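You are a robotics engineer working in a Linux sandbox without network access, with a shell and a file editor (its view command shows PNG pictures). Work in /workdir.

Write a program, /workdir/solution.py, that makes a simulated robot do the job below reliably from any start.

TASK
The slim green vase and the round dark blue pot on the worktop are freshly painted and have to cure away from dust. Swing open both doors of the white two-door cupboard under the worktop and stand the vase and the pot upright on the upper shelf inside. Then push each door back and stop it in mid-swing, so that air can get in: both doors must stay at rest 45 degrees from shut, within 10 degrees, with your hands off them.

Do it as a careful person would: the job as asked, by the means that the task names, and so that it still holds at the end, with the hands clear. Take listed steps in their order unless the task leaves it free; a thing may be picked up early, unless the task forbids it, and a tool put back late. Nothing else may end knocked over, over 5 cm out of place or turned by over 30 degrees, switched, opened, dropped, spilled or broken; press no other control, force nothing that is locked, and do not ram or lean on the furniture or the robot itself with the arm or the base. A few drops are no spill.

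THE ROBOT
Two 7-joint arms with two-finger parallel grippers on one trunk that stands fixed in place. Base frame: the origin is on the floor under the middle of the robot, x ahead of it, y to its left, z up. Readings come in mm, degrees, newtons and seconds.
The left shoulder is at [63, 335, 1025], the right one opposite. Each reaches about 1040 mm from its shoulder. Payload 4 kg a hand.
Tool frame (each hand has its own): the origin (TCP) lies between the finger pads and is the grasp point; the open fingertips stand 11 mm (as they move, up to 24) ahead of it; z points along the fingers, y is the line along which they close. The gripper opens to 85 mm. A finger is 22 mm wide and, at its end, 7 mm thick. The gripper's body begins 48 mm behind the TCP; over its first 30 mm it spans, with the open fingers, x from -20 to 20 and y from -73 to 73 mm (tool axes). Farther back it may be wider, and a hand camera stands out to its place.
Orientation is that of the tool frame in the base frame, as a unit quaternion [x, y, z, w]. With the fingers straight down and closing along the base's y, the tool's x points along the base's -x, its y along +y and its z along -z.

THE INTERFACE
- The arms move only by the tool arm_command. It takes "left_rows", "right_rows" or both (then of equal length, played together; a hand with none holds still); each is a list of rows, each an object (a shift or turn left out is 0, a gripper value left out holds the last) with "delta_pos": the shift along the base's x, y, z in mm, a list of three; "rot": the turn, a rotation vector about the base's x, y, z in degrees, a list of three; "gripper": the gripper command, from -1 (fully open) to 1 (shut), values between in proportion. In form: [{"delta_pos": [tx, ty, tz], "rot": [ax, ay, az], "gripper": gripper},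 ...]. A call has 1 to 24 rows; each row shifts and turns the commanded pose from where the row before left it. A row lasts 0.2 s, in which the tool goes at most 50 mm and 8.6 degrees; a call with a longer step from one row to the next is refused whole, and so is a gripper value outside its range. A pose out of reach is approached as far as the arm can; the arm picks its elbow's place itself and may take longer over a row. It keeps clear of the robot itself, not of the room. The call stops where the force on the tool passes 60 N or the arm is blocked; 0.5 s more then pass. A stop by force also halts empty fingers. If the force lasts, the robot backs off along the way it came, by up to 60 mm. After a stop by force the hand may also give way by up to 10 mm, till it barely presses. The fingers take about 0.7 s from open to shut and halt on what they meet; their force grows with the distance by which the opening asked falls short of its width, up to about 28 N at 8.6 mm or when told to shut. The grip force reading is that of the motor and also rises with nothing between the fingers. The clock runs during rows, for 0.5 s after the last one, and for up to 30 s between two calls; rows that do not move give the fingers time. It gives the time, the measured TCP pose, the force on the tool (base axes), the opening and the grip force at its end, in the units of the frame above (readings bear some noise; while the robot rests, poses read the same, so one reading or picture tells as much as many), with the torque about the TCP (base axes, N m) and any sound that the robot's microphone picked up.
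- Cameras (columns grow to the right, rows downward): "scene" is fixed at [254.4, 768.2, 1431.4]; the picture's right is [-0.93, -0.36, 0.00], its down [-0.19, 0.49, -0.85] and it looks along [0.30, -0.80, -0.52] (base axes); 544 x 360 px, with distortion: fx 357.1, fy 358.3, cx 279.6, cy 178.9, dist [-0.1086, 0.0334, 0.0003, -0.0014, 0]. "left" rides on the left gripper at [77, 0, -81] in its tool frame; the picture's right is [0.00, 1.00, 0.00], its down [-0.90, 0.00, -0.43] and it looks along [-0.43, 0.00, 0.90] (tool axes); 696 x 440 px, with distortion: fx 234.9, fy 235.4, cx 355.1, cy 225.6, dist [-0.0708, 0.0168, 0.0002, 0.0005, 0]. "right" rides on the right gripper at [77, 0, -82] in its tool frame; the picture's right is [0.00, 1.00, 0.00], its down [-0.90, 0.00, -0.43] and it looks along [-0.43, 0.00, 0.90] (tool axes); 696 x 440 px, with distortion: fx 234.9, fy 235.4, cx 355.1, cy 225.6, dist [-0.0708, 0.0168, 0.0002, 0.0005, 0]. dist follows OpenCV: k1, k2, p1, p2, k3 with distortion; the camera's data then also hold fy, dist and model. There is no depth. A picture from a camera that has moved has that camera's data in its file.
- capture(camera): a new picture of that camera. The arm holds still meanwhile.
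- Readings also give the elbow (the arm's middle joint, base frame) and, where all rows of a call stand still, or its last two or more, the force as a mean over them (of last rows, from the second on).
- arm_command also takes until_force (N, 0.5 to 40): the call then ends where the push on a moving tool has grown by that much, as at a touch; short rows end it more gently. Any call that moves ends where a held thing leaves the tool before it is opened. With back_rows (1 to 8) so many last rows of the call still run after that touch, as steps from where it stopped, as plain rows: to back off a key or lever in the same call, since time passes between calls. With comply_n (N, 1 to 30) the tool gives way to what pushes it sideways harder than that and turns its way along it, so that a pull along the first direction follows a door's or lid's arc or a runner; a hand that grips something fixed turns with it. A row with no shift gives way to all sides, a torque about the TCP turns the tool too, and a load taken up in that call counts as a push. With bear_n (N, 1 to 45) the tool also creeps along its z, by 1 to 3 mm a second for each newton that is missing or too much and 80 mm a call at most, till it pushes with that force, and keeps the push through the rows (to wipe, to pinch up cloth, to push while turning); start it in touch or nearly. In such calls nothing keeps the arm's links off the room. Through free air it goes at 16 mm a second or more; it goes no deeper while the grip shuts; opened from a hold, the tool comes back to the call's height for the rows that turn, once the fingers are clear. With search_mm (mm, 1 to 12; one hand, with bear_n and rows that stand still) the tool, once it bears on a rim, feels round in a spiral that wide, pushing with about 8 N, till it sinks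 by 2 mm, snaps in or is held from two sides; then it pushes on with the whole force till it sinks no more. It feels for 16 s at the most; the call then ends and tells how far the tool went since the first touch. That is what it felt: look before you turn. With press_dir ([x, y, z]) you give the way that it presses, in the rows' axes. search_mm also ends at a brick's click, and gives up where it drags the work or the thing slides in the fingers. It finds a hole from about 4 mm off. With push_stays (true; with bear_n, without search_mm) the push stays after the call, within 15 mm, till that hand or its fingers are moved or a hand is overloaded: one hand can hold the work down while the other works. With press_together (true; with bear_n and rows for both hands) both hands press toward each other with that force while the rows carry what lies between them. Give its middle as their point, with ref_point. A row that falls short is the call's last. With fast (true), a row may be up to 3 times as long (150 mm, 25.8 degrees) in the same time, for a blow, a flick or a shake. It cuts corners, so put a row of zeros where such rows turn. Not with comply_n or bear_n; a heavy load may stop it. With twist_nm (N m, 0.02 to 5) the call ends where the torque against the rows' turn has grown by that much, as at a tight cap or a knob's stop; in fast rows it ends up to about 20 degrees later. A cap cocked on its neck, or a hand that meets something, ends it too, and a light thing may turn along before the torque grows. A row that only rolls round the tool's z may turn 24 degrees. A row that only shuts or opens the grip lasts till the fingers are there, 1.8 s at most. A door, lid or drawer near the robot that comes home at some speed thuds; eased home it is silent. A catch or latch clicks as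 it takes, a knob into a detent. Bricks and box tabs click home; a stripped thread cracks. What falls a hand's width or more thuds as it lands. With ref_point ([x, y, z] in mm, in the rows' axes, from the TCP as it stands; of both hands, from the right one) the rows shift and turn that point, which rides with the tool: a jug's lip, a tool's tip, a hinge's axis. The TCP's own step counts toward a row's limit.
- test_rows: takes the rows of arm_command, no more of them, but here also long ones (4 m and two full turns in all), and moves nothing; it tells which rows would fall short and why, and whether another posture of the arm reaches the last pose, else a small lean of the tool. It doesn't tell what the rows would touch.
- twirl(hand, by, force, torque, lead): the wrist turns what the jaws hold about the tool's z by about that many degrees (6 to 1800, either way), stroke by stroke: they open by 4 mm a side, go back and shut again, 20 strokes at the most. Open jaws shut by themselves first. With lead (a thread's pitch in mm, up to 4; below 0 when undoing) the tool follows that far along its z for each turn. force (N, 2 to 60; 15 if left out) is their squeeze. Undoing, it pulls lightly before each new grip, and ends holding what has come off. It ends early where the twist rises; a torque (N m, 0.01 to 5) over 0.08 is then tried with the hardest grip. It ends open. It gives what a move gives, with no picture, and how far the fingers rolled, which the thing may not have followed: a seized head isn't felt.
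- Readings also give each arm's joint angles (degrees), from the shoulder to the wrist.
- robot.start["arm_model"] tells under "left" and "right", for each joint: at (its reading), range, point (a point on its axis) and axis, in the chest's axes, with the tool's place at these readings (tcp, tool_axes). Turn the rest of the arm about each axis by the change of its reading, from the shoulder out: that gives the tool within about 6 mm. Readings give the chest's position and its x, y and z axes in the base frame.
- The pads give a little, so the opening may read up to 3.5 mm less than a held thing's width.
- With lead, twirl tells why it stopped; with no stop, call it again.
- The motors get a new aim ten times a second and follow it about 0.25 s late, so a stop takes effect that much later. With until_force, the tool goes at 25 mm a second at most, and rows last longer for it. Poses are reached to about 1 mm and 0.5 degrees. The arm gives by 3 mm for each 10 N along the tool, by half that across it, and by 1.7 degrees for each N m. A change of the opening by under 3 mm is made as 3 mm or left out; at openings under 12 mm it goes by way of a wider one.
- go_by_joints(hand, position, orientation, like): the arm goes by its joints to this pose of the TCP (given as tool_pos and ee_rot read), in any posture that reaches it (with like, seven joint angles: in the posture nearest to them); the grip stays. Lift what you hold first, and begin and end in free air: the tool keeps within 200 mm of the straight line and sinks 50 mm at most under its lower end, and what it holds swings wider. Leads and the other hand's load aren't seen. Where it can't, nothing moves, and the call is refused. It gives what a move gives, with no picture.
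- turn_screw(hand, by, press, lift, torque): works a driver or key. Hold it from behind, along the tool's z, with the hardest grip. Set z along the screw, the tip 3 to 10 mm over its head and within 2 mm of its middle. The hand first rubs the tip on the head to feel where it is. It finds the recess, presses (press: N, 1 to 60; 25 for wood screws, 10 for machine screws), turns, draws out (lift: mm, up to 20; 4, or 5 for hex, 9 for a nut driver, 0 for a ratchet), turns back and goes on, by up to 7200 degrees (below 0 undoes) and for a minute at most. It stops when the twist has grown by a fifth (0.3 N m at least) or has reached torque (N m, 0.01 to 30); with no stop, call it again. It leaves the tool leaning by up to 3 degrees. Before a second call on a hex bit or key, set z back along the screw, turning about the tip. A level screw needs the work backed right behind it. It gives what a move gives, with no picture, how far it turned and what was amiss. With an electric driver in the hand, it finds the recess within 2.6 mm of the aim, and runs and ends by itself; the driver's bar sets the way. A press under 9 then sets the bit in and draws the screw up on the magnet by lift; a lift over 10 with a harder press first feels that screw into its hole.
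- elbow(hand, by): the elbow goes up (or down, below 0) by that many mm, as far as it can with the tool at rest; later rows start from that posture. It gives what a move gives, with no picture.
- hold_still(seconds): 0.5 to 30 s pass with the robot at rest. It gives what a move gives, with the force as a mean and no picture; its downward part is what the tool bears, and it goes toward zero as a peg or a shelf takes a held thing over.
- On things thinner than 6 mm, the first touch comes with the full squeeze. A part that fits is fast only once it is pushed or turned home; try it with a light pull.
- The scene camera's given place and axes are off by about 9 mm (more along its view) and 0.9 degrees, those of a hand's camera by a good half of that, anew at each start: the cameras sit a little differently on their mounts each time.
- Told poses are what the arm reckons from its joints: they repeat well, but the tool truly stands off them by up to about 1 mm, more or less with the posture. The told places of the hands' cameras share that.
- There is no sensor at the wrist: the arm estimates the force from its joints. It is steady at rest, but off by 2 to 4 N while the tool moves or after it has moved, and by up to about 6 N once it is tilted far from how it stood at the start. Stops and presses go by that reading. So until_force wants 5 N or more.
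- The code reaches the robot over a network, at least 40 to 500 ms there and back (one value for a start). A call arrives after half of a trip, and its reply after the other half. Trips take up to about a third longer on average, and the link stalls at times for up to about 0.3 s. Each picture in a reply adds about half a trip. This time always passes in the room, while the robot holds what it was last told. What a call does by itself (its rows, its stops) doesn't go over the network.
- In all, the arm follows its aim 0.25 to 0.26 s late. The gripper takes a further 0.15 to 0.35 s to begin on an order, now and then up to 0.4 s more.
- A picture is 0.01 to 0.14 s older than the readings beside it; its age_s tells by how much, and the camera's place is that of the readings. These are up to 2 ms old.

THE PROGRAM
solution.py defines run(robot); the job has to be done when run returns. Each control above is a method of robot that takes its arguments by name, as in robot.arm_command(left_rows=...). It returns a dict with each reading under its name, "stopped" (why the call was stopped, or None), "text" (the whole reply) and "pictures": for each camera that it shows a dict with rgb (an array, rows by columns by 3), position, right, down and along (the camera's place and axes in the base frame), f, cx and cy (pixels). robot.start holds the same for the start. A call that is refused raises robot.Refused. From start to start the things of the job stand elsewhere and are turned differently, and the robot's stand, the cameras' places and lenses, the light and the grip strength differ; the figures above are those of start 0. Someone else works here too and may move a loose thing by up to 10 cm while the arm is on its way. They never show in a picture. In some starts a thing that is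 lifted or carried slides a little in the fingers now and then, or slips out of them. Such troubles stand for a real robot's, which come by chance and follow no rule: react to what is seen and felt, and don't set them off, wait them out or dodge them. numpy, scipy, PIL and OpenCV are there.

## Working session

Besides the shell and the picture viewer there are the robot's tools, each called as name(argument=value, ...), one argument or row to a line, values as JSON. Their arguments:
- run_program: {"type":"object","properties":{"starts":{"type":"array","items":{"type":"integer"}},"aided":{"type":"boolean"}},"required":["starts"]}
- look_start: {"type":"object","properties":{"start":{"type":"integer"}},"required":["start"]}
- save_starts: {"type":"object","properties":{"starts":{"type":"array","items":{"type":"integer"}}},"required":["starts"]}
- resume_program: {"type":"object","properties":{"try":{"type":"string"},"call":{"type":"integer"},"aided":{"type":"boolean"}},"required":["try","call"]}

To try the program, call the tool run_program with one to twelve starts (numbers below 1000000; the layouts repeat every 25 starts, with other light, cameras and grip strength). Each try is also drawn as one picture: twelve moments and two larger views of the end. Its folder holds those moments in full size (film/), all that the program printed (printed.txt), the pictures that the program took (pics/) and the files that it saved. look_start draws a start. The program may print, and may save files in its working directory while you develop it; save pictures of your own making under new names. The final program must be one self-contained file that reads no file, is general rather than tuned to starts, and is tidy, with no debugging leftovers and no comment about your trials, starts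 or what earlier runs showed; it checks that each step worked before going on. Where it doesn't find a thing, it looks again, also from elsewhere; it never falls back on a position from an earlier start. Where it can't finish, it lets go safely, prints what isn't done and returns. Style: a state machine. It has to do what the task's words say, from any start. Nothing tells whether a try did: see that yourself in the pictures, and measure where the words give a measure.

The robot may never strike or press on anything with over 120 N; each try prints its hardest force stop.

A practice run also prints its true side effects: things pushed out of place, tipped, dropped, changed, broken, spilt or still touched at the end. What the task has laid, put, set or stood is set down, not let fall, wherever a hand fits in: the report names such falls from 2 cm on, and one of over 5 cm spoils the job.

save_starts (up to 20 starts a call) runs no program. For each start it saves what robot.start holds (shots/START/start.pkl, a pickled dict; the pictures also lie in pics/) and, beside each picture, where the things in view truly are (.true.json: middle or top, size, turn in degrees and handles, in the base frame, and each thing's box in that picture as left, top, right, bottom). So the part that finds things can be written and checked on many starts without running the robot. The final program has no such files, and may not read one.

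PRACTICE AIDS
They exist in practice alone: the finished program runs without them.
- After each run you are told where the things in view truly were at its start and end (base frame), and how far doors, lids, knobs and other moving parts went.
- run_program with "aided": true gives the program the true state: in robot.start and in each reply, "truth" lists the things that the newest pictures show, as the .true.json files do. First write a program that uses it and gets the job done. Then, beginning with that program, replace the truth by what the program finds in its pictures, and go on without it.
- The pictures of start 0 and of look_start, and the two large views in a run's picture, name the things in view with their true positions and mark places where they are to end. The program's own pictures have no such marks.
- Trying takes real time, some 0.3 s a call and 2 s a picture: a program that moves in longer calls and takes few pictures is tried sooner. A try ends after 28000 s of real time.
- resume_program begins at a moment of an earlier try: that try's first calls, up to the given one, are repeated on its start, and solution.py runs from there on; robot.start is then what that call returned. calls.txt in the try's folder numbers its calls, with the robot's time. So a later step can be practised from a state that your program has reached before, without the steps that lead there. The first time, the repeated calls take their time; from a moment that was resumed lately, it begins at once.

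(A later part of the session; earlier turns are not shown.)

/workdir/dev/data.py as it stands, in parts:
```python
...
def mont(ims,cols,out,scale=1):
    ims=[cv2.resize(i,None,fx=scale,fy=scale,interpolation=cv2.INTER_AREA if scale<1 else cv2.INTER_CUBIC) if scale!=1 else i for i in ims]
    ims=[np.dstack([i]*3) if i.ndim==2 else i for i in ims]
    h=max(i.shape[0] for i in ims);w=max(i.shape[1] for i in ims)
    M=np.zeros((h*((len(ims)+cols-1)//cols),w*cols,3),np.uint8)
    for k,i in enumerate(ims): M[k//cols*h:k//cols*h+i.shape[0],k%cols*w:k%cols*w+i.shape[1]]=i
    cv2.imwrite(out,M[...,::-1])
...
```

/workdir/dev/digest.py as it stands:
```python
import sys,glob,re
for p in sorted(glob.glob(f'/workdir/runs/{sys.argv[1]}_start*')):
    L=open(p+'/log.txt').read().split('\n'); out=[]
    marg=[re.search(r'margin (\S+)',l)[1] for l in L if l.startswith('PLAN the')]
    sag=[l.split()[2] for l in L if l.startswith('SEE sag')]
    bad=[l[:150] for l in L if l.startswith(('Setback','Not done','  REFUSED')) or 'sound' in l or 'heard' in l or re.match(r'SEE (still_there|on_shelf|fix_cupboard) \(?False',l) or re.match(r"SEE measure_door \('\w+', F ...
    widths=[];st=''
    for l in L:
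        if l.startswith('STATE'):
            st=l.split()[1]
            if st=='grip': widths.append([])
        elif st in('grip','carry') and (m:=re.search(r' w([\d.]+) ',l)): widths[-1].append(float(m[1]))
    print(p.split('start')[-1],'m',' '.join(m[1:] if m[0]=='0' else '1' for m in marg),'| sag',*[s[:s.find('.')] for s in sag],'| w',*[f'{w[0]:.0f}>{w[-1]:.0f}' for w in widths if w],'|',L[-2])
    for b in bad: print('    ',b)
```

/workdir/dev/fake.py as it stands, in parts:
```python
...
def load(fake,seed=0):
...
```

run_program(
  starts=[200,201,202,203,204,205,206,207,208,209,210,211],
)

```text
start 200: the program ran to its end; ended at 420 s after 153 calls; force stops 0; side effects: none; picture: runs/019_start200/film.png
truly, at the start (base frame, mm): left paint cupboard door middle [657.0, 3.0, 490.0], turned to 0.0 degrees (shut 0.0, open 108.0); right paint cupboard door middle [657.0, -445.0, 490.0], turned to 0.0 degrees (shut 0.0, open 108.0); poured vase middle [773.0, -236.0, 945.0], turned -84.0 degrees; marbled pot middle [888.0, -110.0, 920.0], turned 8.0 degrees; kitchen scale tare button middle [784.0, 30.0, 889.0], slid to -0.0 (shut 0.0, open 2.0); kitchen scale middle [870.0, 85.0, 879.0], turned -90.0 degrees; mixing cup middle [770.0, 330.0, 917.0], turned 0.0 degrees; rinse tub middle [830.0, -365.0, 930.0], turned 0.0 degrees
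truly, at the end (base frame, mm): left paint cupboard door middle [497.0, 61.0, 490.0], turned to 44.4 degrees (shut 0.0, open 108.0); right paint cupboard door middle [498.0, -503.0, 490.0], turned to 44.4 degrees (shut 0.0, open 108.0); poured vase middle [766.0, -241.0, 575.0], turned -43.0 degrees
truly, parts that move: left paint cupboard door turns from 0 (shut) to 108 (open) degrees: 0 at the start, 0 to 97 on the way, 44.4 at the end; right paint cupboard door turns from 0 (shut) to 108 (open) degrees: 0 at the start, 0 to 96 on the way, 44.4 at the end; kitchen scale tare button slides from 0 (shut) to 2 (open) mm: -0 at the start, -0 to -0 on the way, -0 at the end; top supply chest drawer slides from 0 (shut) to 445 (open) mm: 0 at the start, 0 to 0 on the way, 0 at the end
The left door stands at 44.2 degrees.
The right door stands at 44.2 degrees.
The job is done.

start 201: the program ran to its end; ended at 372 s after 153 calls; force stops 0; side effects: none; picture: runs/019_start201/film.png
truly, at the start (base frame, mm): left paint cupboard door middle [657.0, 103.0, 490.0], turned to 0.0 degrees (shut 0.0, open 108.0); right paint cupboard door middle [657.0, -345.0, 490.0], turned to 0.0 degrees (shut 0.0, open 108.0); poured vase middle [670.0, -244.0, 945.0], turned -131.0 degrees; marbled pot middle [882.0, -220.0, 920.0], turned -172.0 degrees; rinse tub middle [830.0, -428.0, 930.0], turned 0.0 degrees; kitchen scale tare button middle [784.0, -33.0, 889.0], slid to -0.0 (shut 0.0, open 2.0)
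truly, at the end (base frame, mm): left paint cupboard door middle [497.0, 162.0, 490.0], turned to 44.7 degrees (shut 0.0, open 108.0); right paint cupboard door middle [495.0, -405.0, 490.0], turned to 45.2 degrees (shut 0.0, open 108.0); poured vase middle [776.0, 85.0, 575.0], turned -126.0 degrees; marbled pot middle [779.0, -88.0, 550.0], turned -138.0 degrees
truly, parts that move: left paint cupboard door turns from 0 (shut) to 108 (open) degrees: 0 at the start, 0 to 96.6 on the way, 44.7 at the end; right paint cupboard door turns from 0 (shut) to 108 (open) degrees: 0 at the start, 0 to 96.7 on the way, 45.2 at the end; kitchen scale tare button slides from 0 (shut) to 2 (open) mm: -0 at the start, -0 to -0 on the way, -0 at the end; top supply chest drawer slides from 0 (shut) to 445 (open) mm: 0 at the start, 0 to 0 on the way, 0 at the end; second supply chest drawer slides from 0 (shut) to 445 (open) mm: 0 at the start, 0 to 0 on the way, 0 at the end; third supply chest drawer slides from 0 (shut) to 445 (open) mm: 0 at the start, 0 to 0 on the way, 0 at the end
The left door stands at 44.5 degrees.
The right door stands at 45.0 degrees.
The job is done.

start 202: the program ran to its end; ended at 580 s after 193 calls; force stops 0; side effects: none; picture: runs/019_start202/film.png
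truly, at the start (base frame, mm): left paint cupboard door middle [657.0, 3.0, 490.0], turned to 0.0 degrees (shut 0.0, open 108.0); right paint cupboard door middle [657.0, -445.0, 490.0], turned to 0.0 degrees (shut 0.0, open 108.0); poured vase middle [874.0, -138.0, 945.0], turned -37.0 degrees; marbled pot middle [676.0, -253.0, 920.0], turned -177.0 degrees; kitchen scale tare button middle [784.0, 63.0, 889.0], slid to -0.0 (shut 0.0, open 2.0)
truly, at the end (base frame, mm): left paint cupboard door middle [497.0, 62.0, 490.0], turned to 44.6 degrees (shut 0.0, open 108.0); right paint cupboard door middle [495.0, -506.0, 490.0], turned to 45.4 degrees (shut 0.0, open 108.0); poured vase middle [763.0, 7.0, 575.0], turned -4.0 degrees; top paint cupboard shelf top [930.0, -221.0, 500.0], turned -90.0 degrees; marbled pot middle [779.0, -502.0, 550.0], turned -179.0 degrees
truly, parts that move: left paint cupboard door turns from 0 (shut) to 108 (open) degrees: 0 at the start, 0 to 96.7 on the way, 44.6 at the end; right paint cupboard door turns from 0 (shut) to 108 (open) degrees: 0 at the start, 0 to 96 on the way, 45.4 at the end; kitchen scale tare button slides from 0 (shut) to 2 (open) mm: -0 at the start, -0 to -0 on the way, -0 at the end; top supply chest drawer slides from 0 (shut) to 445 (open) mm: 0 at the start, 0 to 0 on the way, 0 at the end
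Setback in GRIP: the pot has slid in the fingers
Setback in APPROACH: the pot has been moved
Setback in APPROACH: the planned way is no longer clear
The left door stands at 44.5 degrees.
The right door stands at 45.2 degrees.
The job is done.

start 203: the program ran to its end; ended at 429 s after 153 calls; force stops 0; side effects: none; picture: runs/019_start203/film.png
truly, at the start (base frame, mm): left paint cupboard door middle [657.0, 403.0, 490.0], turned to 0.0 degrees (shut 0.0, open 108.0); right paint cupboard door middle [657.0, -45.0, 490.0], turned to 0.0 degrees (shut 0.0, open 108.0); poured vase middle [868.0, 221.0, 945.0], turned 60.0 degrees; marbled pot middle [693.0, 250.0, 920.0], turned 0.0 degrees; rinse tub middle [773.0, -50.0, 930.0], turned 0.0 degrees; kitchen scale tare button middle [727.0, 345.0, 889.0], slid to -0.0 (shut 0.0, open 2.0)
truly, at the end (base frame, mm): left paint cupboard door middle [497.0, 461.0, 490.0], turned to 44.5 degrees (shut 0.0, open 108.0); right paint cupboard door middle [496.0, -105.0, 490.0], turned to 45.0 degrees (shut 0.0, open 108.0); poured vase middle [756.0, 38.0, 575.0], turned 34.0 degrees; marbled pot middle [782.0, -114.0, 550.0], turned -27.0 degrees
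truly, parts that move: left paint cupboard door turns from 0 (shut) to 108 (open) degrees: 0 at the start, 0 to 96.5 on the way, 44.5 at the end; right paint cupboard door turns from 0 (shut) to 108 (open) degrees: 0 at the start, 0 to 96.2 on the way, 45 at the end; kitchen scale tare button slides from 0 (shut) to 2 (open) mm: -0 at the start, -0 to -0 on the way, -0 at the end; top supply chest drawer slides from 0 (shut) to 445 (open) mm: 0 at the start, 0 to 0 on the way, 0 at the end
The left door stands at 44.2 degrees.
The right door stands at 45.0 degrees.
The job is done.

start 204: the program ran to its end; ended at 391 s after 166 calls; force stops 0; side effects: none; picture: runs/019_start204/film.png
truly, at the start (base frame, mm): left paint cupboard door middle [707.0, 253.0, 490.0], turned to 0.0 degrees (shut 0.0, open 108.0); right paint cupboard door middle [707.0, -195.0, 490.0], turned to 0.0 degrees (shut 0.0, open 108.0); poured vase middle [733.0, -105.0, 945.0], turned -30.0 degrees; marbled pot middle [755.0, 52.0, 920.0], turned -104.0 degrees
truly, at the end (base frame, mm): left paint cupboard door middle [548.0, 311.0, 490.0], turned to 44.3 degrees (shut 0.0, open 108.0); right paint cupboard door middle [546.0, -254.0, 490.0], turned to 44.9 degrees (shut 0.0, open 108.0); poured vase middle [836.0, -110.0, 575.0], turned -17.0 degrees; marbled pot middle [833.0, 53.0, 550.0], turned -127.0 degrees
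truly, parts that move: left paint cupboard door turns from 0 (shut) to 108 (open) degrees: 0 at the start, 0 to 96.8 on the way, 44.3 at the end; right paint cupboard door turns from 0 (shut) to 108 (open) degrees: 0 at the start, 0 to 95.5 on the way, 44.9 at the end; kitchen scale tare button slides from 0 (shut) to 2 (open) mm: -0 at the start, -0 to -0 on the way, -0 at the end
Setback in GRIP: the right hand was stopped: stopped in row 5 (right hand): the held thing left the tool; the commanded pose is now the measured one
The left door stands at 44.2 degrees.
The right door stands at 44.8 degrees.
The job is done.

start 205: the program ran to its end; ended at 336 s after 149 calls; force stops 0; side effects: none; picture: runs/019_start205/film.png
truly, at the start (base frame, mm): left paint cupboard door middle [757.0, 253.0, 490.0], turned to 0.0 degrees (shut 0.0, open 108.0); right paint cupboard door middle [757.0, -195.0, 490.0], turned to 0.0 degrees (shut 0.0, open 108.0); poured vase middle [779.0, -145.0, 945.0], turned 175.0 degrees; marbled pot middle [793.0, 104.0, 920.0], turned -67.0 degrees
truly, at the end (base frame, mm): left paint cupboard door middle [597.0, 312.0, 490.0], turned to 44.6 degrees (shut 0.0, open 108.0); right paint cupboard door middle [594.0, -256.0, 490.0], turned to 45.5 degrees (shut 0.0, open 108.0); poured vase middle [866.0, -42.0, 575.0], turned 176.0 degrees; top paint cupboard shelf top [1030.0, 29.0, 500.0], turned -90.0 degrees
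truly, parts that move: left paint cupboard door turns from 0 (shut) to 108 (open) degrees: 0 at the start, 0 to 96.8 on the way, 44.6 at the end; right paint cupboard door turns from 0 (shut) to 108 (open) degrees: 0 at the start, 0 to 95.9 on the way, 45.5 at the end; kitchen scale tare button slides from 0 (shut) to 2 (open) mm: -0 at the start, -0 to -0 on the way, -0 at the end; second supply chest drawer slides from 0 (shut) to 445 (open) mm: 0 at the start, 0 to 0 on the way, 0 at the end
The left door stands at 44.5 degrees.
The right door stands at 45.5 degrees.
The job is done.

start 206: the program ran to its end; ended at 360 s after 149 calls; force stops 0; side effects: none; picture: runs/019_start206/film.png
truly, at the start (base frame, mm): left paint cupboard door middle [707.0, 303.0, 490.0], turned to 0.0 degrees (shut 0.0, open 108.0); right paint cupboard door middle [707.0, -145.0, 490.0], turned to 0.0 degrees (shut 0.0, open 108.0); poured vase middle [724.0, 59.0, 945.0], turned 122.0 degrees; marbled pot middle [800.0, 195.0, 920.0], turned 0.0 degrees
truly, at the end (base frame, mm): left paint cupboard door middle [547.0, 361.0, 490.0], turned to 44.5 degrees (shut 0.0, open 108.0); right paint cupboard door middle [545.0, -206.0, 490.0], turned to 45.4 degrees (shut 0.0, open 108.0); poured vase middle [836.0, 47.0, 575.0], turned 122.0 degrees; marbled pot middle [825.0, -95.0, 550.0], turned -42.0 degrees
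truly, parts that move: left paint cupboard door turns from 0 (shut) to 108 (open) degrees: 0 at the start, 0 to 96.8 on the way, 44.5 at the end; right paint cupboard door turns from 0 (shut) to 108 (open) degrees: 0 at the start, 0 to 96 on the way, 45.4 at the end; kitchen scale tare button slides from 0 (shut) to 2 (open) mm: -0 at the start, -0 to -0 on the way, -0 at the end; top supply chest drawer slides from 0 (shut) to 445 (open) mm: 0 at the start, 0 to 0 on the way, 0 at the end
The left door stands at 44.2 degrees.
The right door stands at 45.2 degrees.
The job is done.

start 207: the program ran to its end; ended at 360 s after 151 calls; force stops 0; side effects: none; picture: runs/019_start207/film.png
truly, at the start (base frame, mm): left paint cupboard door middle [757.0, 203.0, 490.0], turned to 0.0 degrees (shut 0.0, open 108.0); right paint cupboard door middle [757.0, -245.0, 490.0], turned to 0.0 degrees (shut 0.0, open 108.0); poured vase middle [804.0, -289.0, 945.0], turned 80.0 degrees; marbled pot middle [850.0, -42.0, 920.0], turned 0.0 degrees
truly, at the end (base frame, mm): left paint cupboard door middle [598.0, 261.0, 490.0], turned to 44.3 degrees (shut 0.0, open 108.0); right paint cupboard door middle [595.0, -305.0, 490.0], turned to 45.2 degrees (shut 0.0, open 108.0); poured vase middle [887.0, -132.0, 575.0], turned 90.0 degrees
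truly, parts that move: left paint cupboard door turns from 0 (shut) to 108 (open) degrees: 0 at the start, 0 to 97.1 on the way, 44.3 at the end; right paint cupboard door turns from 0 (shut) to 108 (open) degrees: 0 at the start, 0 to 95.5 on the way, 45.2 at the end; top supply chest drawer slides from 0 (shut) to 445 (open) mm: 0 at the start, 0 to 0 on the way, 0 at the end; kitchen scale tare button slides from 0 (shut) to 2 (open) mm: -0 at the start, -0 to -0 on the way, -0 at the end
The left door stands at 44.2 degrees.
The right door stands at 45.5 degrees.
The job is done.

start 208: the program ran to its end; ended at 411 s after 158 calls; force stops 0; side effects: none; picture: runs/019_start208/film.png
truly, at the start (base frame, mm): left paint cupboard door middle [604.0, 254.0, 490.0], turned to 0.0 degrees (shut 0.0, open 108.0); right paint cupboard door middle [921.0, -63.0, 490.0], turned to 0.0 degrees (shut 0.0, open 108.0); poured vase middle [810.0, 144.0, 945.0], turned -174.0 degrees; marbled pot middle [884.0, 246.0, 920.0], turned -44.0 degrees; kitchen scale tare button middle [762.0, 276.0, 889.0], slid to -0.0 (shut 0.0, open 2.0)
truly, at the end (base frame, mm): left paint cupboard door middle [450.0, 183.0, 490.0], turned to 44.5 degrees (shut 0.0, open 108.0); right paint cupboard door middle [849.0, -220.0, 490.0], turned to 45.3 degrees (shut 0.0, open 108.0); poured vase middle [783.0, 244.0, 575.0], turned -164.0 degrees; top paint cupboard shelf top [955.0, 289.0, 500.0], turned -45.0 degrees; marbled pot middle [666.0, 370.0, 550.0], turned -34.0 degrees; sponge middle [177.0, 841.0, 886.0]
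truly, parts that move: left paint cupboard door turns from 0 (shut) to 108 (open) degrees: 0 at the start, 0 to 78.8 on the way, 44.5 at the end; right paint cupboard door turns from 0 (shut) to 108 (open) degrees: 0 at the start, 0 to 89.7 on the way, 45.3 at the end; kitchen scale tare button slides from 0 (shut) to 2 (open) mm: -0 at the start, -0 to -0 on the way, -0 at the end; top supply chest drawer slides from 0 (shut) to 445 (open) mm: 0 at the start, 0 to 0 on the way, 0 at the end
The left door stands at 44.5 degrees.
The right door stands at 45.2 degrees.
The job is done.

start 209: the program ran to its end; ended at 363 s after 149 calls; force stops 0; side effects: none; picture: runs/019_start209/film.png
truly, at the start (base frame, mm): left paint cupboard door middle [757.0, 253.0, 490.0], turned to 0.0 degrees (shut 0.0, open 108.0); right paint cupboard door middle [757.0, -195.0, 490.0], turned to 0.0 degrees (shut 0.0, open 108.0); poured vase middle [766.0, -45.0, 945.0], turned 173.0 degrees; marbled pot middle [833.0, 146.0, 920.0], turned 20.0 degrees
truly, at the end (base frame, mm): left paint cupboard door middle [597.0, 311.0, 490.0], turned to 44.5 degrees (shut 0.0, open 108.0); right paint cupboard door middle [595.0, -255.0, 490.0], turned to 45.1 degrees (shut 0.0, open 108.0); poured vase middle [890.0, 0.0, 575.0], turned 166.0 degrees; marbled pot middle [879.0, 149.0, 550.0], turned 50.0 degrees
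truly, parts that move: left paint cupboard door turns from 0 (shut) to 108 (open) degrees: 0 at the start, 0 to 96.8 on the way, 44.5 at the end; right paint cupboard door turns from 0 (shut) to 108 (open) degrees: 0 at the start, 0 to 95.7 on the way, 45.1 at the end; kitchen scale tare button slides from 0 (shut) to 2 (open) mm: -0 at the start, -0 to -0 on the way, -0 at the end
The left door stands at 44.2 degrees.
The right door stands at 45.2 degrees.
The job is done.

start 210: the program ran to its end; ended at 387 s after 148 calls; force stops 0; side effects: none; picture: runs/019_start210/film.png
truly, at the start (base frame, mm): left paint cupboard door middle [757.0, 253.0, 490.0], turned to 0.0 degrees (shut 0.0, open 108.0); right paint cupboard door middle [757.0, -195.0, 490.0], turned to 0.0 degrees (shut 0.0, open 108.0); poured vase middle [761.0, -79.0, 945.0], turned 126.0 degrees; marbled pot middle [850.0, 235.0, 920.0], turned 0.0 degrees
truly, at the end (base frame, mm): left paint cupboard door middle [597.0, 312.0, 490.0], turned to 44.6 degrees (shut 0.0, open 108.0); right paint cupboard door middle [594.0, -256.0, 490.0], turned to 45.5 degrees (shut 0.0, open 108.0); poured vase middle [886.0, -1.0, 575.0], turned 118.0 degrees; top paint cupboard shelf top [1030.0, 29.0, 500.0], turned -90.0 degrees; marbled pot middle [868.0, 262.0, 550.0], turned 34.0 degrees
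truly, parts that move: left paint cupboard door turns from 0 (shut) to 108 (open) degrees: 0 at the start, 0 to 96.7 on the way, 44.6 at the end; right paint cupboard door turns from 0 (shut) to 108 (open) degrees: 0 at the start, 0 to 95.9 on the way, 45.5 at the end; kitchen scale tare button slides from 0 (shut) to 2 (open) mm: -0 at the start, -0 to -0 on the way, -0 at the end
The left door stands at 44.2 degrees.
The right door stands at 45.5 degrees.
The job is done.

start 211: the program ran to its end; ended at 352 s after 143 calls; force stops 0; side effects: none; picture: runs/019_start211/film.png
truly, at the start (base frame, mm): left paint cupboard door middle [707.0, 253.0, 490.0], turned to 0.0 degrees (shut 0.0, open 108.0); right paint cupboard door middle [707.0, -195.0, 490.0], turned to 0.0 degrees (shut 0.0, open 108.0); poured vase middle [764.0, -153.0, 945.0], turned 99.0 degrees; marbled pot middle [909.0, -114.0, 920.0], turned 5.0 degrees
truly, at the end (base frame, mm): left paint cupboard door middle [547.0, 311.0, 490.0], turned to 44.5 degrees (shut 0.0, open 108.0); right paint cupboard door middle [544.0, -256.0, 490.0], turned to 45.5 degrees (shut 0.0, open 108.0); poured vase middle [828.0, 82.0, 575.0], turned 78.0 degrees; marbled pot middle [832.0, -109.0, 550.0], turned 7.0 degrees
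truly, parts that move: left paint cupboard door turns from 0 (shut) to 108 (open) degrees: 0 at the start, 0 to 96.7 on the way, 44.5 at the end; right paint cupboard door turns from 0 (shut) to 108 (open) degrees: 0 at the start, 0 to 95.6 on the way, 45.5 at the end; kitchen scale tare button slides from 0 (shut) to 2 (open) mm: -0 at the start, -0 to -0 on the way, -0 at the end
The left door stands at 44.2 degrees.
The right door stands at 45.5 degrees.
The job is done.
```

```bash
cd /workdir && python3 dev/digest.py 019; cat > dev/shelfpics.py <<'E'
import sys,glob
sys.path.insert(0,'/workdir/dev')
import pickle,cv2,numpy as np
from data import mont
ims=[]
for p in sorted(glob.glob(f'/workdir/runs/{sys.argv[1]}_start*')):
    if len(sys.argv)>2 and p.split('start')[-1] not in sys.argv[2:]: continue
    sh=pickle.load(open(p+'/shots.pkl','rb'))['shots']
    for s in [s for s in sh if s['state']=='set_down'][-1:]:
        im=cv2.imdecode(s['pic']['rgb'],1); cv2.putText(im,p.split('start')[-1],(10,30),0,1,(255,0,0),2); ims.append(im)
mont(ims,3,'/tmp/shelf.png',0.7)
E
python3 dev/shelfpics.py 019 200 205 207; grep -n -A22 'STATE grip' runs/019_start204/log.txt | cut -c1-210 | head -60
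```

```text
200 m .94 1 1 1 .88 .82 1 1 | sag -5 -7 5 11 | w 40>40 11>8 | cpu 46
201 m 1 1 1 1 .72 .88 1 1 | sag -1 -0 2 5 | w 40>42 11>8 | cpu 69
202 m .91 1 1 1 .78 .60 .66 .53 .66 1 1 | sag 0 -7 27 5 5 | w 40>40 10>4 12>10 | cpu 229
     Setback in GRIP: the pot has slid in the fingers
     Setback in APPROACH: the pot has been moved
     Setback in APPROACH: the planned way is no longer clear
     SEE measure_door ('right', False, np.float64(96.0)) 0.0s
203 m 1 1 1 1 .77 .86 1 1 | sag 0 -0 3 8 | w 40>40 11>8 | cpu 86
204 m 1 1 1 1 .88 .84 .70 1 1 | sag 3 6 -4 2 | w 41>42 12>4 11>9 | cpu 75
     Setback in GRIP: the right hand was stopped: stopped in row 5 (right hand): the held thing left the tool; the commanded pose is now the measured one
205 m 1 1 1 1 .88 .89 1 1 | sag -3 -8 0 4 | w 40>40 11>11 | cpu 41
206 m 1 1 1 1 .88 .80 1 1 | sag -0 0 5 6 | w 40>40 10>9 | cpu 47
207 m 1 1 1 1 .88 .82 1 1 | sag -0 0 3 2 | w 41>41 11>8 | cpu 55
208 m 1 1 1 .30 1 .88 .65 1 1 | sag -2 -0 4 7 | w 40>40 12>10 | cpu 57
209 m 1 1 1 1 .88 .85 1 1 | sag -0 0 -0 7 | w 41>40 12>10 | cpu 41
210 m 1 1 1 1 .88 .83 1 1 | sag 0 0 0 1 | w 40>40 11>11 | cpu 41
211 m 1 1 1 1 .88 .91 1 .97 | sag 4 -1 1 6 | w 40>40 11>8 | cpu 72
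112:STATE grip stand the vase on the upper shelf
113-  74 t174 arm_c r [ 725.6 -101.9 1001.5] F[-1.3  2.7 -0.7] w41.2 q[ 17  47 -34  96 -65 -70  51]  
114-  75 t176 arm_c r [ 726.5 -103.2 1032.2] F[-1.7  2.  -3. ] w42.5 q[ 17  44 -35  95 -68 -68  55]  
115-  76 pic#15 right
116-SEE sag 3.7 0.1s
117-STATE carry stand the vase on the upper shelf
118-  77 t178 arm_c r [ 571.7 -103.1 1032.6] F[-1.   0.4 -2.8] w42.5 q[ 20  32 -41 122 -69 -76  39]  
119-  78 t181 arm_c r [ 572.8 -105.1  675.6] F[-1.5  1.9 -2.5] w42.5 q[ 28  87 -20 115 -34 -99   6]  
120-  79 pic#16 right
121-SEE sag 6.2 0.1s
122-  80 t184 arm_c r [ 829.5 -107.7  655.9] F[-1.2  2.2 -3.5] w42.5 q[ 18  87 -13  74 -26 -57  21]  
123-STATE set_down stand the vase on the upper shelf
124-  81 t186 arm_c r [ 829.8 -107.7  639.9] F[-1.1  2.1 -1.6] w42.5 q[ 18  89 -12  72 -26 -57  21]  STOP stopped in row 8 (right hand): the force on the tool changed by as much as was asked; the commanded pose
125-  82 t188 arm_c r [ 828.8 -107.2  640. ] F[-1.4  0.5 -1.3] w85.2 q[ 18  89 -12  72 -26 -57  21]  
126-  83 t191 arm_c r [ 662.  -105.7  659.5] F[-1.1  1.8 -1.3] w85.2 q[ 24  85 -16 103 -29 -84  10]  
127-  84 pic#17 right
128-SEE on_shelf (True, array([ 836.8, -110.1,  500. ])) 0.3s
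129-ROUTE right 2 0.2s
130-  85 t195 go_by r [553.  -14.2 736.7] F[-1.   1.3 -1.6] w85.2 q[ 22  57 -26 116 -43 -43  52] dq 1 
131-  86 t197 go_by r [305.4  57.  865.3] F[-1.   0.4 -1.5] w85.2 q[ 18  30 -38 129 -52  -4  89] dq 6 
132-  87 t200 go_by r [ 451.3 -290.8  925.5] F[-1.3  0.7 -1.1] w85.2 q[-22  13 -17 124 -27  31  55] dq 1 
133-  88 t203 go_by r [ 136.2 -577.5 1002.8] F[0.4 0.  0. ] w85.2 q[-63  -4   4 119   6  64  15] dq 2 
134-STATE find_thing stand the pot on the upper shelf
--
156:STATE grip stand the pot on the upper shelf
157-  99 t242 arm_c r [730.3 103.1 961.9] F[-2.7 -0.5  4.1] w11.5 q[ 16  52 -41  76  94  36 -80]  
158-  100 t243 arm_c r [732.2 104.6 990.6] F[-1.6  2.1  0.2] w4.0 q[ 16  50 -42  75  91  36 -77]  STOP stopped in row 5 (right hand): the held thing left the tool; the commanded pose is now the measured one
159-Setback in GRIP: the right hand was stopped: stopped in row 5 (right hand): the held thing left the tool; the commanded pose is now the measured one
160-STATE put_back stand the pot on the upper shelf
161-  101 t245 arm_c r [732.3 104.5 990.6] F[-1.3  0.9 -1.2] w4.0 q[ 16  50 -42  75  91  36 -77]  STOP stopped in row 4 (right hand): the force on the tool changed by as much as was asked; the commanded pose no
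162-  102 t246 arm_c r [732.3 104.6 990.6] F[-1.1  0.4 -1.3] w4.0 q[ 17  50 -42  75  91  36 -77]  STOP stopped in row 4 (right hand): the force on the tool changed by as much as was asked; the commanded pose no
163-STATE recover stand the pot on the upper shelf
164-  103 t247 arm_c r [732.3 104.6 990.4] F[-1.1  0.3 -1.8] w40.0 q[ 17  50 -42  75  91  36 -77]  
165-  104 t250 arm_c r [ 672.1   79.4 1076.9] F[-1.9  1.2 -2. ] w40.0 q[ 13  38 -47  82  80  40 -72]  
166-ROUTE right 2 0.2s
167-  105 t252 go_by r [ 721.3 -264.2 1147.8] F[ 0.1  1.3 -1.5] w40.0 q[ -3  22 -29  87  63  42 -43] dq 1 
168-  106 t254 go_by r [ 586.4 -566.4 1226.8] F[0.5 0.5 1.3] w40.0 q[-21   6 -13  92  48  44 -17] dq 3 
169-  107 t256 go_by r [ 319.2 -714.5 1134. ] F[1.4 0.2 1.2] w40.0 q[-38  -1   3 102  29  51  -2] dq 4 
170-  108 t258 go_by r [ 100.9 -664.3 1059.4] F[ 0.9 -0.4 -0.1] w40.0 q[-62  -7  13 113  11  60  10] dq 5 
171-STATE find_thing stand the pot on the upper shelf
172-  109 pic#22 scene
173-SEE scan_worktop (['pot'], {'tub': array([ 868.5, -166.7,  870. ]), 'vase': array([ 836.8, -110.1,  500. ]), 'pot': array([760. ,  49.8, 870. ])}) 0.2s
174-STATE approach stand the pot on the upper shelf
175-PLAN the pot left margin 0.70 merit 0.56 20.1s {'slant': 3, 'pitch': 39, 'lift': 33, 'out_u': -142, 'out_share': 1.0, 'shelf_u': 135, 'shelf_v': 107, 'shelf_slant': -10} [  35   33  -15   78 -117  -49   97]
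176-  110 t280 arm_c l [ 143.7  611.3 1029.9] F[ 0.1  1.4 -0.1] w40.0 q[-58  -3  10 113   7  67 -16]  
177-  111 t283 go_by l [ 603.3  527.  1123.4] F[-1.4  0.5 -1.8] w40.0 q[-28   9   0 102 -32  28  20] dq 2 
178-  112 t286 go_by l [ 789.9  261.5 1212.5] F[-0.4  0.  -0.8] w40.0 q[  4  21  -6  90 -77 -10  61] dq 1 
--
192:STATE grip stand the pot on the upper shelf
193-  119 t298 arm_c l [759.4  -8.1 961. ] F[ 0.7 -1.2  0.3] w10.8 q[  31   47  -12   74 -106  -38   88]  
194-  120 t300 arm_c l [761.   -5.2 989. ] F[ 0.9  1.7 -6.2] w10.8 q[  30   46  -14   72 -109  -42   94]  
195-  121 pic#26 left
196-SEE sag -4.9 0.2s
197-STATE carry stand the pot on the upper shelf
198-  122 t302 arm_c l [544.9  -1.7 993.5] F[-0.9  2.3 -7.2] w10.8 q[ 42  24 -12 111 -93 -38  65]  
199-  123 t305 arm_c l [536.6  -0.4 635.1] F[ 1.5  1.7 -4.8] w9.3 q[ 38  75 -11 114 -30 -64   7]  
200-  124 pic#27 left
201-SEE sag 2.5 0.3s
202-  125 t308 arm_c l [811.5   0.1 612. ] F[ 0.3  1.9 -5. ] w9.3 q[ 26  83  -1  65 -25 -21  18]  
203-STATE set_down stand the pot on the upper shelf
```

View /tmp/shelf.png

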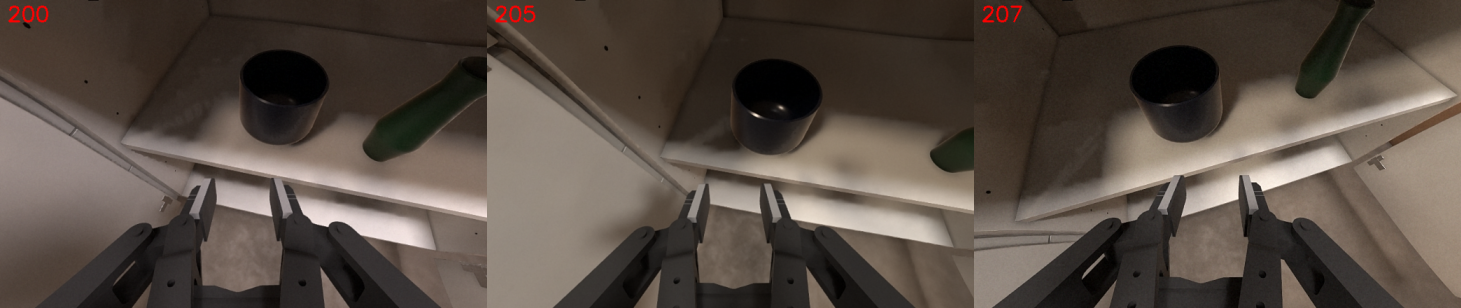

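```bash
cd /workdir && awk '/STATE find_thing stand the pot/{f=1} f' runs/019_start202/log.txt | grep -v go_by | cut -c1-230 | head -75; python3 - <<'E'
import sys; sys.path.insert(0,'/workdir/dev')
import pickle,cv2
from data import mont
sh=pickle.load(open('/workdir/runs/019_start202/shots.pkl','rb'))['shots']
ims=[]
for i in range(20,29):
    im=cv2.imdecode(sh[i]['pic']['rgb'],1); cv2.putText(im,f"{i} {sh[i]['state']}",(10,30),0,1,(255,0,0),2); ims.append(im)
mont(ims,3,'/tmp/m.png',0.7)
E
```

```text
STATE find_thing stand the pot on the upper shelf
  94 pic#18 scene
SEE scan_worktop (['pot'], {'pot': array([ 674.8, -254.9,  870. ]), 'tub': array([ 832.3, -320.4,  870. ]), 'vase': array([761.5,   6. , 500. ])}) 0.1s
STATE approach stand the pot on the upper shelf
PLAN the pot left margin 0.60 merit 0.37 9.5s {'slant': -27, 'pitch': 39, 'lift': 31, 'out_u': -223, 'out_share': 0.3, 'shelf_u': 124, 'shelf_v': 85, 'shelf_slant': -12} [ 33  52 -63  64 -87 -65 108] down8:lower5/plate=0.6 in6:low
  95 t257 arm_c l [ 152.9  553.7 1013.9] F[ 0.5  0.1 -0.3] w40.3 q[-58  -5  14 118  -4  70 -17]  
  99 pic#19 left
SEE scan_worktop ([], {'pot': array([ 674.8, -254.9,  870. ]), 'tub': array([ 832.3, -320.4,  870. ]), 'vase': array([761.5,   6. , 500. ])}) 0.0s
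SEE scan_worktop (['pot'], {'pot': array([ 671.6, -253.3,  870. ]), 'tub': array([ 832.3, -320.4,  870. ]), 'vase': array([761.5,   6. , 500. ])}) 0.4s
PLAN adjust margin 0.60->0.61 down8:lower5/plate=0.61 in6:lower4/worktop=0.64 set0:lower4/worktop=0.71
  100 t271 arm_c l [ 606.2 -284.9 1018.8] F[-0.3  1.2  0.2] w40.3 q[ 35  58 -57  60 -86 -58 107]  
  101 pic#20 left
SEE scan_worktop ([], {'pot': array([ 671.6, -253.3,  870. ]), 'tub': array([ 832.3, -320.4,  870. ]), 'vase': array([761.5,   6. , 500. ])}) 0.0s
SEE scan_worktop (['pot'], {'pot': array([ 672. , -254.1,  870. ]), 'tub': array([ 832.3, -320.4,  870. ]), 'vase': array([761.5,   6. , 500. ])}) 0.4s
PLAN adjust margin 0.61->0.64 down8:lower5/plate=0.64 in6:lower4/worktop=0.65 set0:lower4/worktop=0.73
  102 t277 arm_c l [ 645.9 -304.7  960.3] F[ 0.6  0.6 -0.7] w40.3 q[ 36  66 -56  53 -82 -54 109]  
  103 pic#21 left
SEE still_there True 0.1s
STATE grip stand the pot on the upper shelf
  104 t279 arm_c l [ 645.  -305.6  961.8] F[-1.9 -1.2  1.3] w9.9 q[ 36  66 -56  53 -82 -54 109]  
  105 t282 arm_c l [ 647.7 -305.7  990.2] F[-1.1 -0.1 -5.6] w4.3 q[ 37  64 -57  50 -85 -56 113]  
  106 pic#22 left
SEE sag 27.0 0.2s
Setback in GRIP: the pot has slid in the fingers
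STATE put_back stand the pot on the upper shelf
  107 t284 arm_c l [ 645.3 -305.3  990. ] F[-2.1 -0.4 -4.3] w4.3 q[ 37  64 -57  50 -85 -56 113]  
  108 t286 arm_c l [ 645.6 -306.3  984.1] F[-0.5 -1.3 -1.2] w4.0 q[ 37  64 -56  51 -84 -55 111]  STOP stopped in row 7 (left hand): the force on the tool changed by as much as was asked; the commanded pose now li
  109 t288 arm_c l [ 645.3 -306.3  984.1] F[ 0.7 -1.2  0.9] w4.0 q[ 37  64 -56  51 -84 -55 111]  STOP stopped in row 4 (left hand): the force on the tool changed by as much as was asked; the commanded pose now li
STATE recover stand the pot on the upper shelf
  110 t290 arm_c l [ 645.4 -305.1  981.7] F[-0.6 -0.7  1.2] w40.0 q[ 37  65 -56  51 -84 -55 112]  
  111 t293 arm_c l [ 582.  -273.  1078.6] F[-0.9 -0.1 -1.1] w40.0 q[ 35  52 -59  60 -90 -62 111]  
STATE find_thing stand the pot on the upper shelf
  115 pic#23 scene
SEE scan_worktop (['pot'], {'tub': array([ 832.3, -320.4,  870. ]), 'vase': array([761.5,   6. , 500. ]), 'pot': array([ 678.1, -266. ,  870. ])}) 0.2s
STATE approach stand the pot on the upper shelf
PLAN the pot right margin 0.66 merit 0.45 61.8s {'slant': -47, 'pitch': 40, 'lift': 30, 'out_u': -149, 'out_share': 0.7, 'shelf_u': 126, 'shelf_v': 38, 'shelf_slant': 0.8} [  41   37    7   68 -132  -75   84] in6:lower4/worktop=0.
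  116 t335 arm_c r [ 154.6 -669.8 1073.9] F[-1.2  0.8  1.4] w40.0 q[-64  -6  11 110   0  59  13]  
  120 pic#24 right
SEE scan_worktop ([], {'tub': array([ 832.3, -320.4,  870. ]), 'vase': array([761.5,   6. , 500. ]), 'pot': array([ 678.1, -266. ,  870. ])}) 0.0s
SEE scan_worktop (['pot'], {'tub': array([ 832.3, -320.4,  870. ]), 'vase': array([761.5,   6. , 500. ]), 'pot': array([ 676.6, -258.3,  870. ])}) 0.2s
PLAN adjust margin 0.66->0.67 in6:lower4/worktop=0.67 down5:limit=0.74 down4:limit=0.77
  121 t349 arm_c r [ 690.8 -188.4 1019.9] F[-1.9  2.2  2.5] w40.0 q[  36   41    4   72 -128  -68   78]  
  122 pic#25 right
SEE scan_worktop ([], {'tub': array([ 832.3, -320.4,  870. ]), 'vase': array([761.5,   6. , 500. ]), 'pot': array([ 676.6, -258.3,  870. ])}) 0.0s
SEE scan_worktop (['pot'], {'tub': array([ 832.3, -320.4,  870. ]), 'vase': array([761.5,   6. , 500. ]), 'pot': array([ 690.5, -320.2,  870. ])}) 0.3s
Setback in APPROACH: the pot has been moved
STATE recover stand the pot on the upper shelf
  123 t351 arm_c r [ 690.8 -188.2 1020.1] F[-1.8  2.2  2.4] w40.0 q[  36   41    4   72 -128  -68   78]  
  124 t353 arm_c r [ 662.3 -155.8 1080.2] F[-0.8  0.8  1. ] w40.0 q[  40   38    4   66 -131  -76   83]  
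STATE find_thing stand the pot on the upper shelf
STATE approach stand the pot on the upper shelf
PLAN the pot right margin 0.53 merit 0.44 51.0s {'slant': 3, 'pitch': 41, 'lift': 37, 'out_u': -197, 'out_share': 1.2, 'shelf_u': 124, 'shelf_v': -276, 'shelf_slant': -0.7} [-63  16 -62 112  23  13  -9] in6:lower5/worktop=0.53 set
  131 pic#26 right
SEE scan_worktop ([], {'tub': array([ 832.3, -320.4,  870. ]), 'vase': array([761.5,   6. , 500. ]), 'pot': array([ 690.5, -320.2,  870. ])}) 0.0s
SEE scan_worktop (['pot'], {'tub': array([ 832.3, -320.4,  870. ]), 'vase': array([761.5,   6. , 500. ]), 'pot': array([ 689., -322.,  870.])}) 0.2s
PLAN adjust margin 0.53->0.54 in6:lower5/worktop=0.54 down4:limit=0.62 set0:lower5/worktop=0.62
  132 t404 arm_c r [ 650.2 -381.8 1020. ] F[-2.5  1.   1.3] w40.0 q[-36  21 -33 112  28   2 -14]  
  133 pic#27 right
SEE scan_worktop ([], {'tub': array([ 832.3, -320.4,  870. ]), 'vase': array([761.5,   6. , 500. ]), 'pot': array([ 689., -322.,  870.])}) 0.0s
SEE scan_worktop (['pot'], {'tub': array([ 832.3, -320.4,  870. ]), 'vase': array([761.5,   6. , 500. ]), 'pot': array([ 687.4, -322.5,  870. ])}) 0.4s
Setback in APPROACH: the planned way is no longer clear
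STATE recover stand the pot on the upper shelf
  134 t406 arm_c r [ 650.  -382.1 1020.5] F[-3.1  0.8  1.6] w40.0 q[-36  20 -33 112  28   2 -14]  
  135 t408 arm_c r [ 607.  -384.6 1081.9] F[-1.   0.6  1.4] w40.0 q[-64  15 -62 112  20  13  -5]  
STATE find_thing stand the pot on the upper shelf
STATE approach stand the pot on the upper shelf
PLAN the pot right margin 0.66 merit 0.57 59.6s {'slant': -5, 'pitch': 38, 'lift': 30, 'out_u': -144, 'out_share': 1.2, 'shelf_u': 127, 'shelf_v': -287, 'shelf_slant': -7} [-19   5 -16 119  22   5 -21] out0:load0/tub=0.66 down3:li
  140 pic#28 right
SEE scan_worktop ([], {'tub': array([ 832.3, -320.4,  870. ]), 'vase': array([761.5,   6. , 500. ]), 'pot': array([ 687.4, -322.5,  870. ])}) 0.0s
SEE scan_worktop (['pot'], {'tub': array([ 832.3, -320.4,  870. ]), 'vase': array([761.5,   6. , 500. ]), 'pot': array([ 688.9, -321.7,  870. ])}) 0.2s
PLAN adjust margin 0.66->0.63 out0:load0/tub=0.63 down3:limit=0.7 down4:limit=0.71
  141 t453 arm_c r [ 640.3 -375.7 1018.4] F[-1.7  1.   2.9] w40.0 q[  0  16   6 119  23  -6 -23]  
  142 pic#29 right
SEE scan_worktop ([], {'tub': array([ 832.3, -320.4,  870. ]), 'vase': array([761.5,   6. , 500. ]), 'pot': array([ 688.9, -321.7,  870. ])}) 0.0s
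SEE scan_worktop (['pot'], {'tub': array([ 832.3, -320.4,  870. ]), 'vase': array([761.5,   6. , 500. ]), 'pot': array([ 688.3, -322.4,  870. ])}) 0.2s
```

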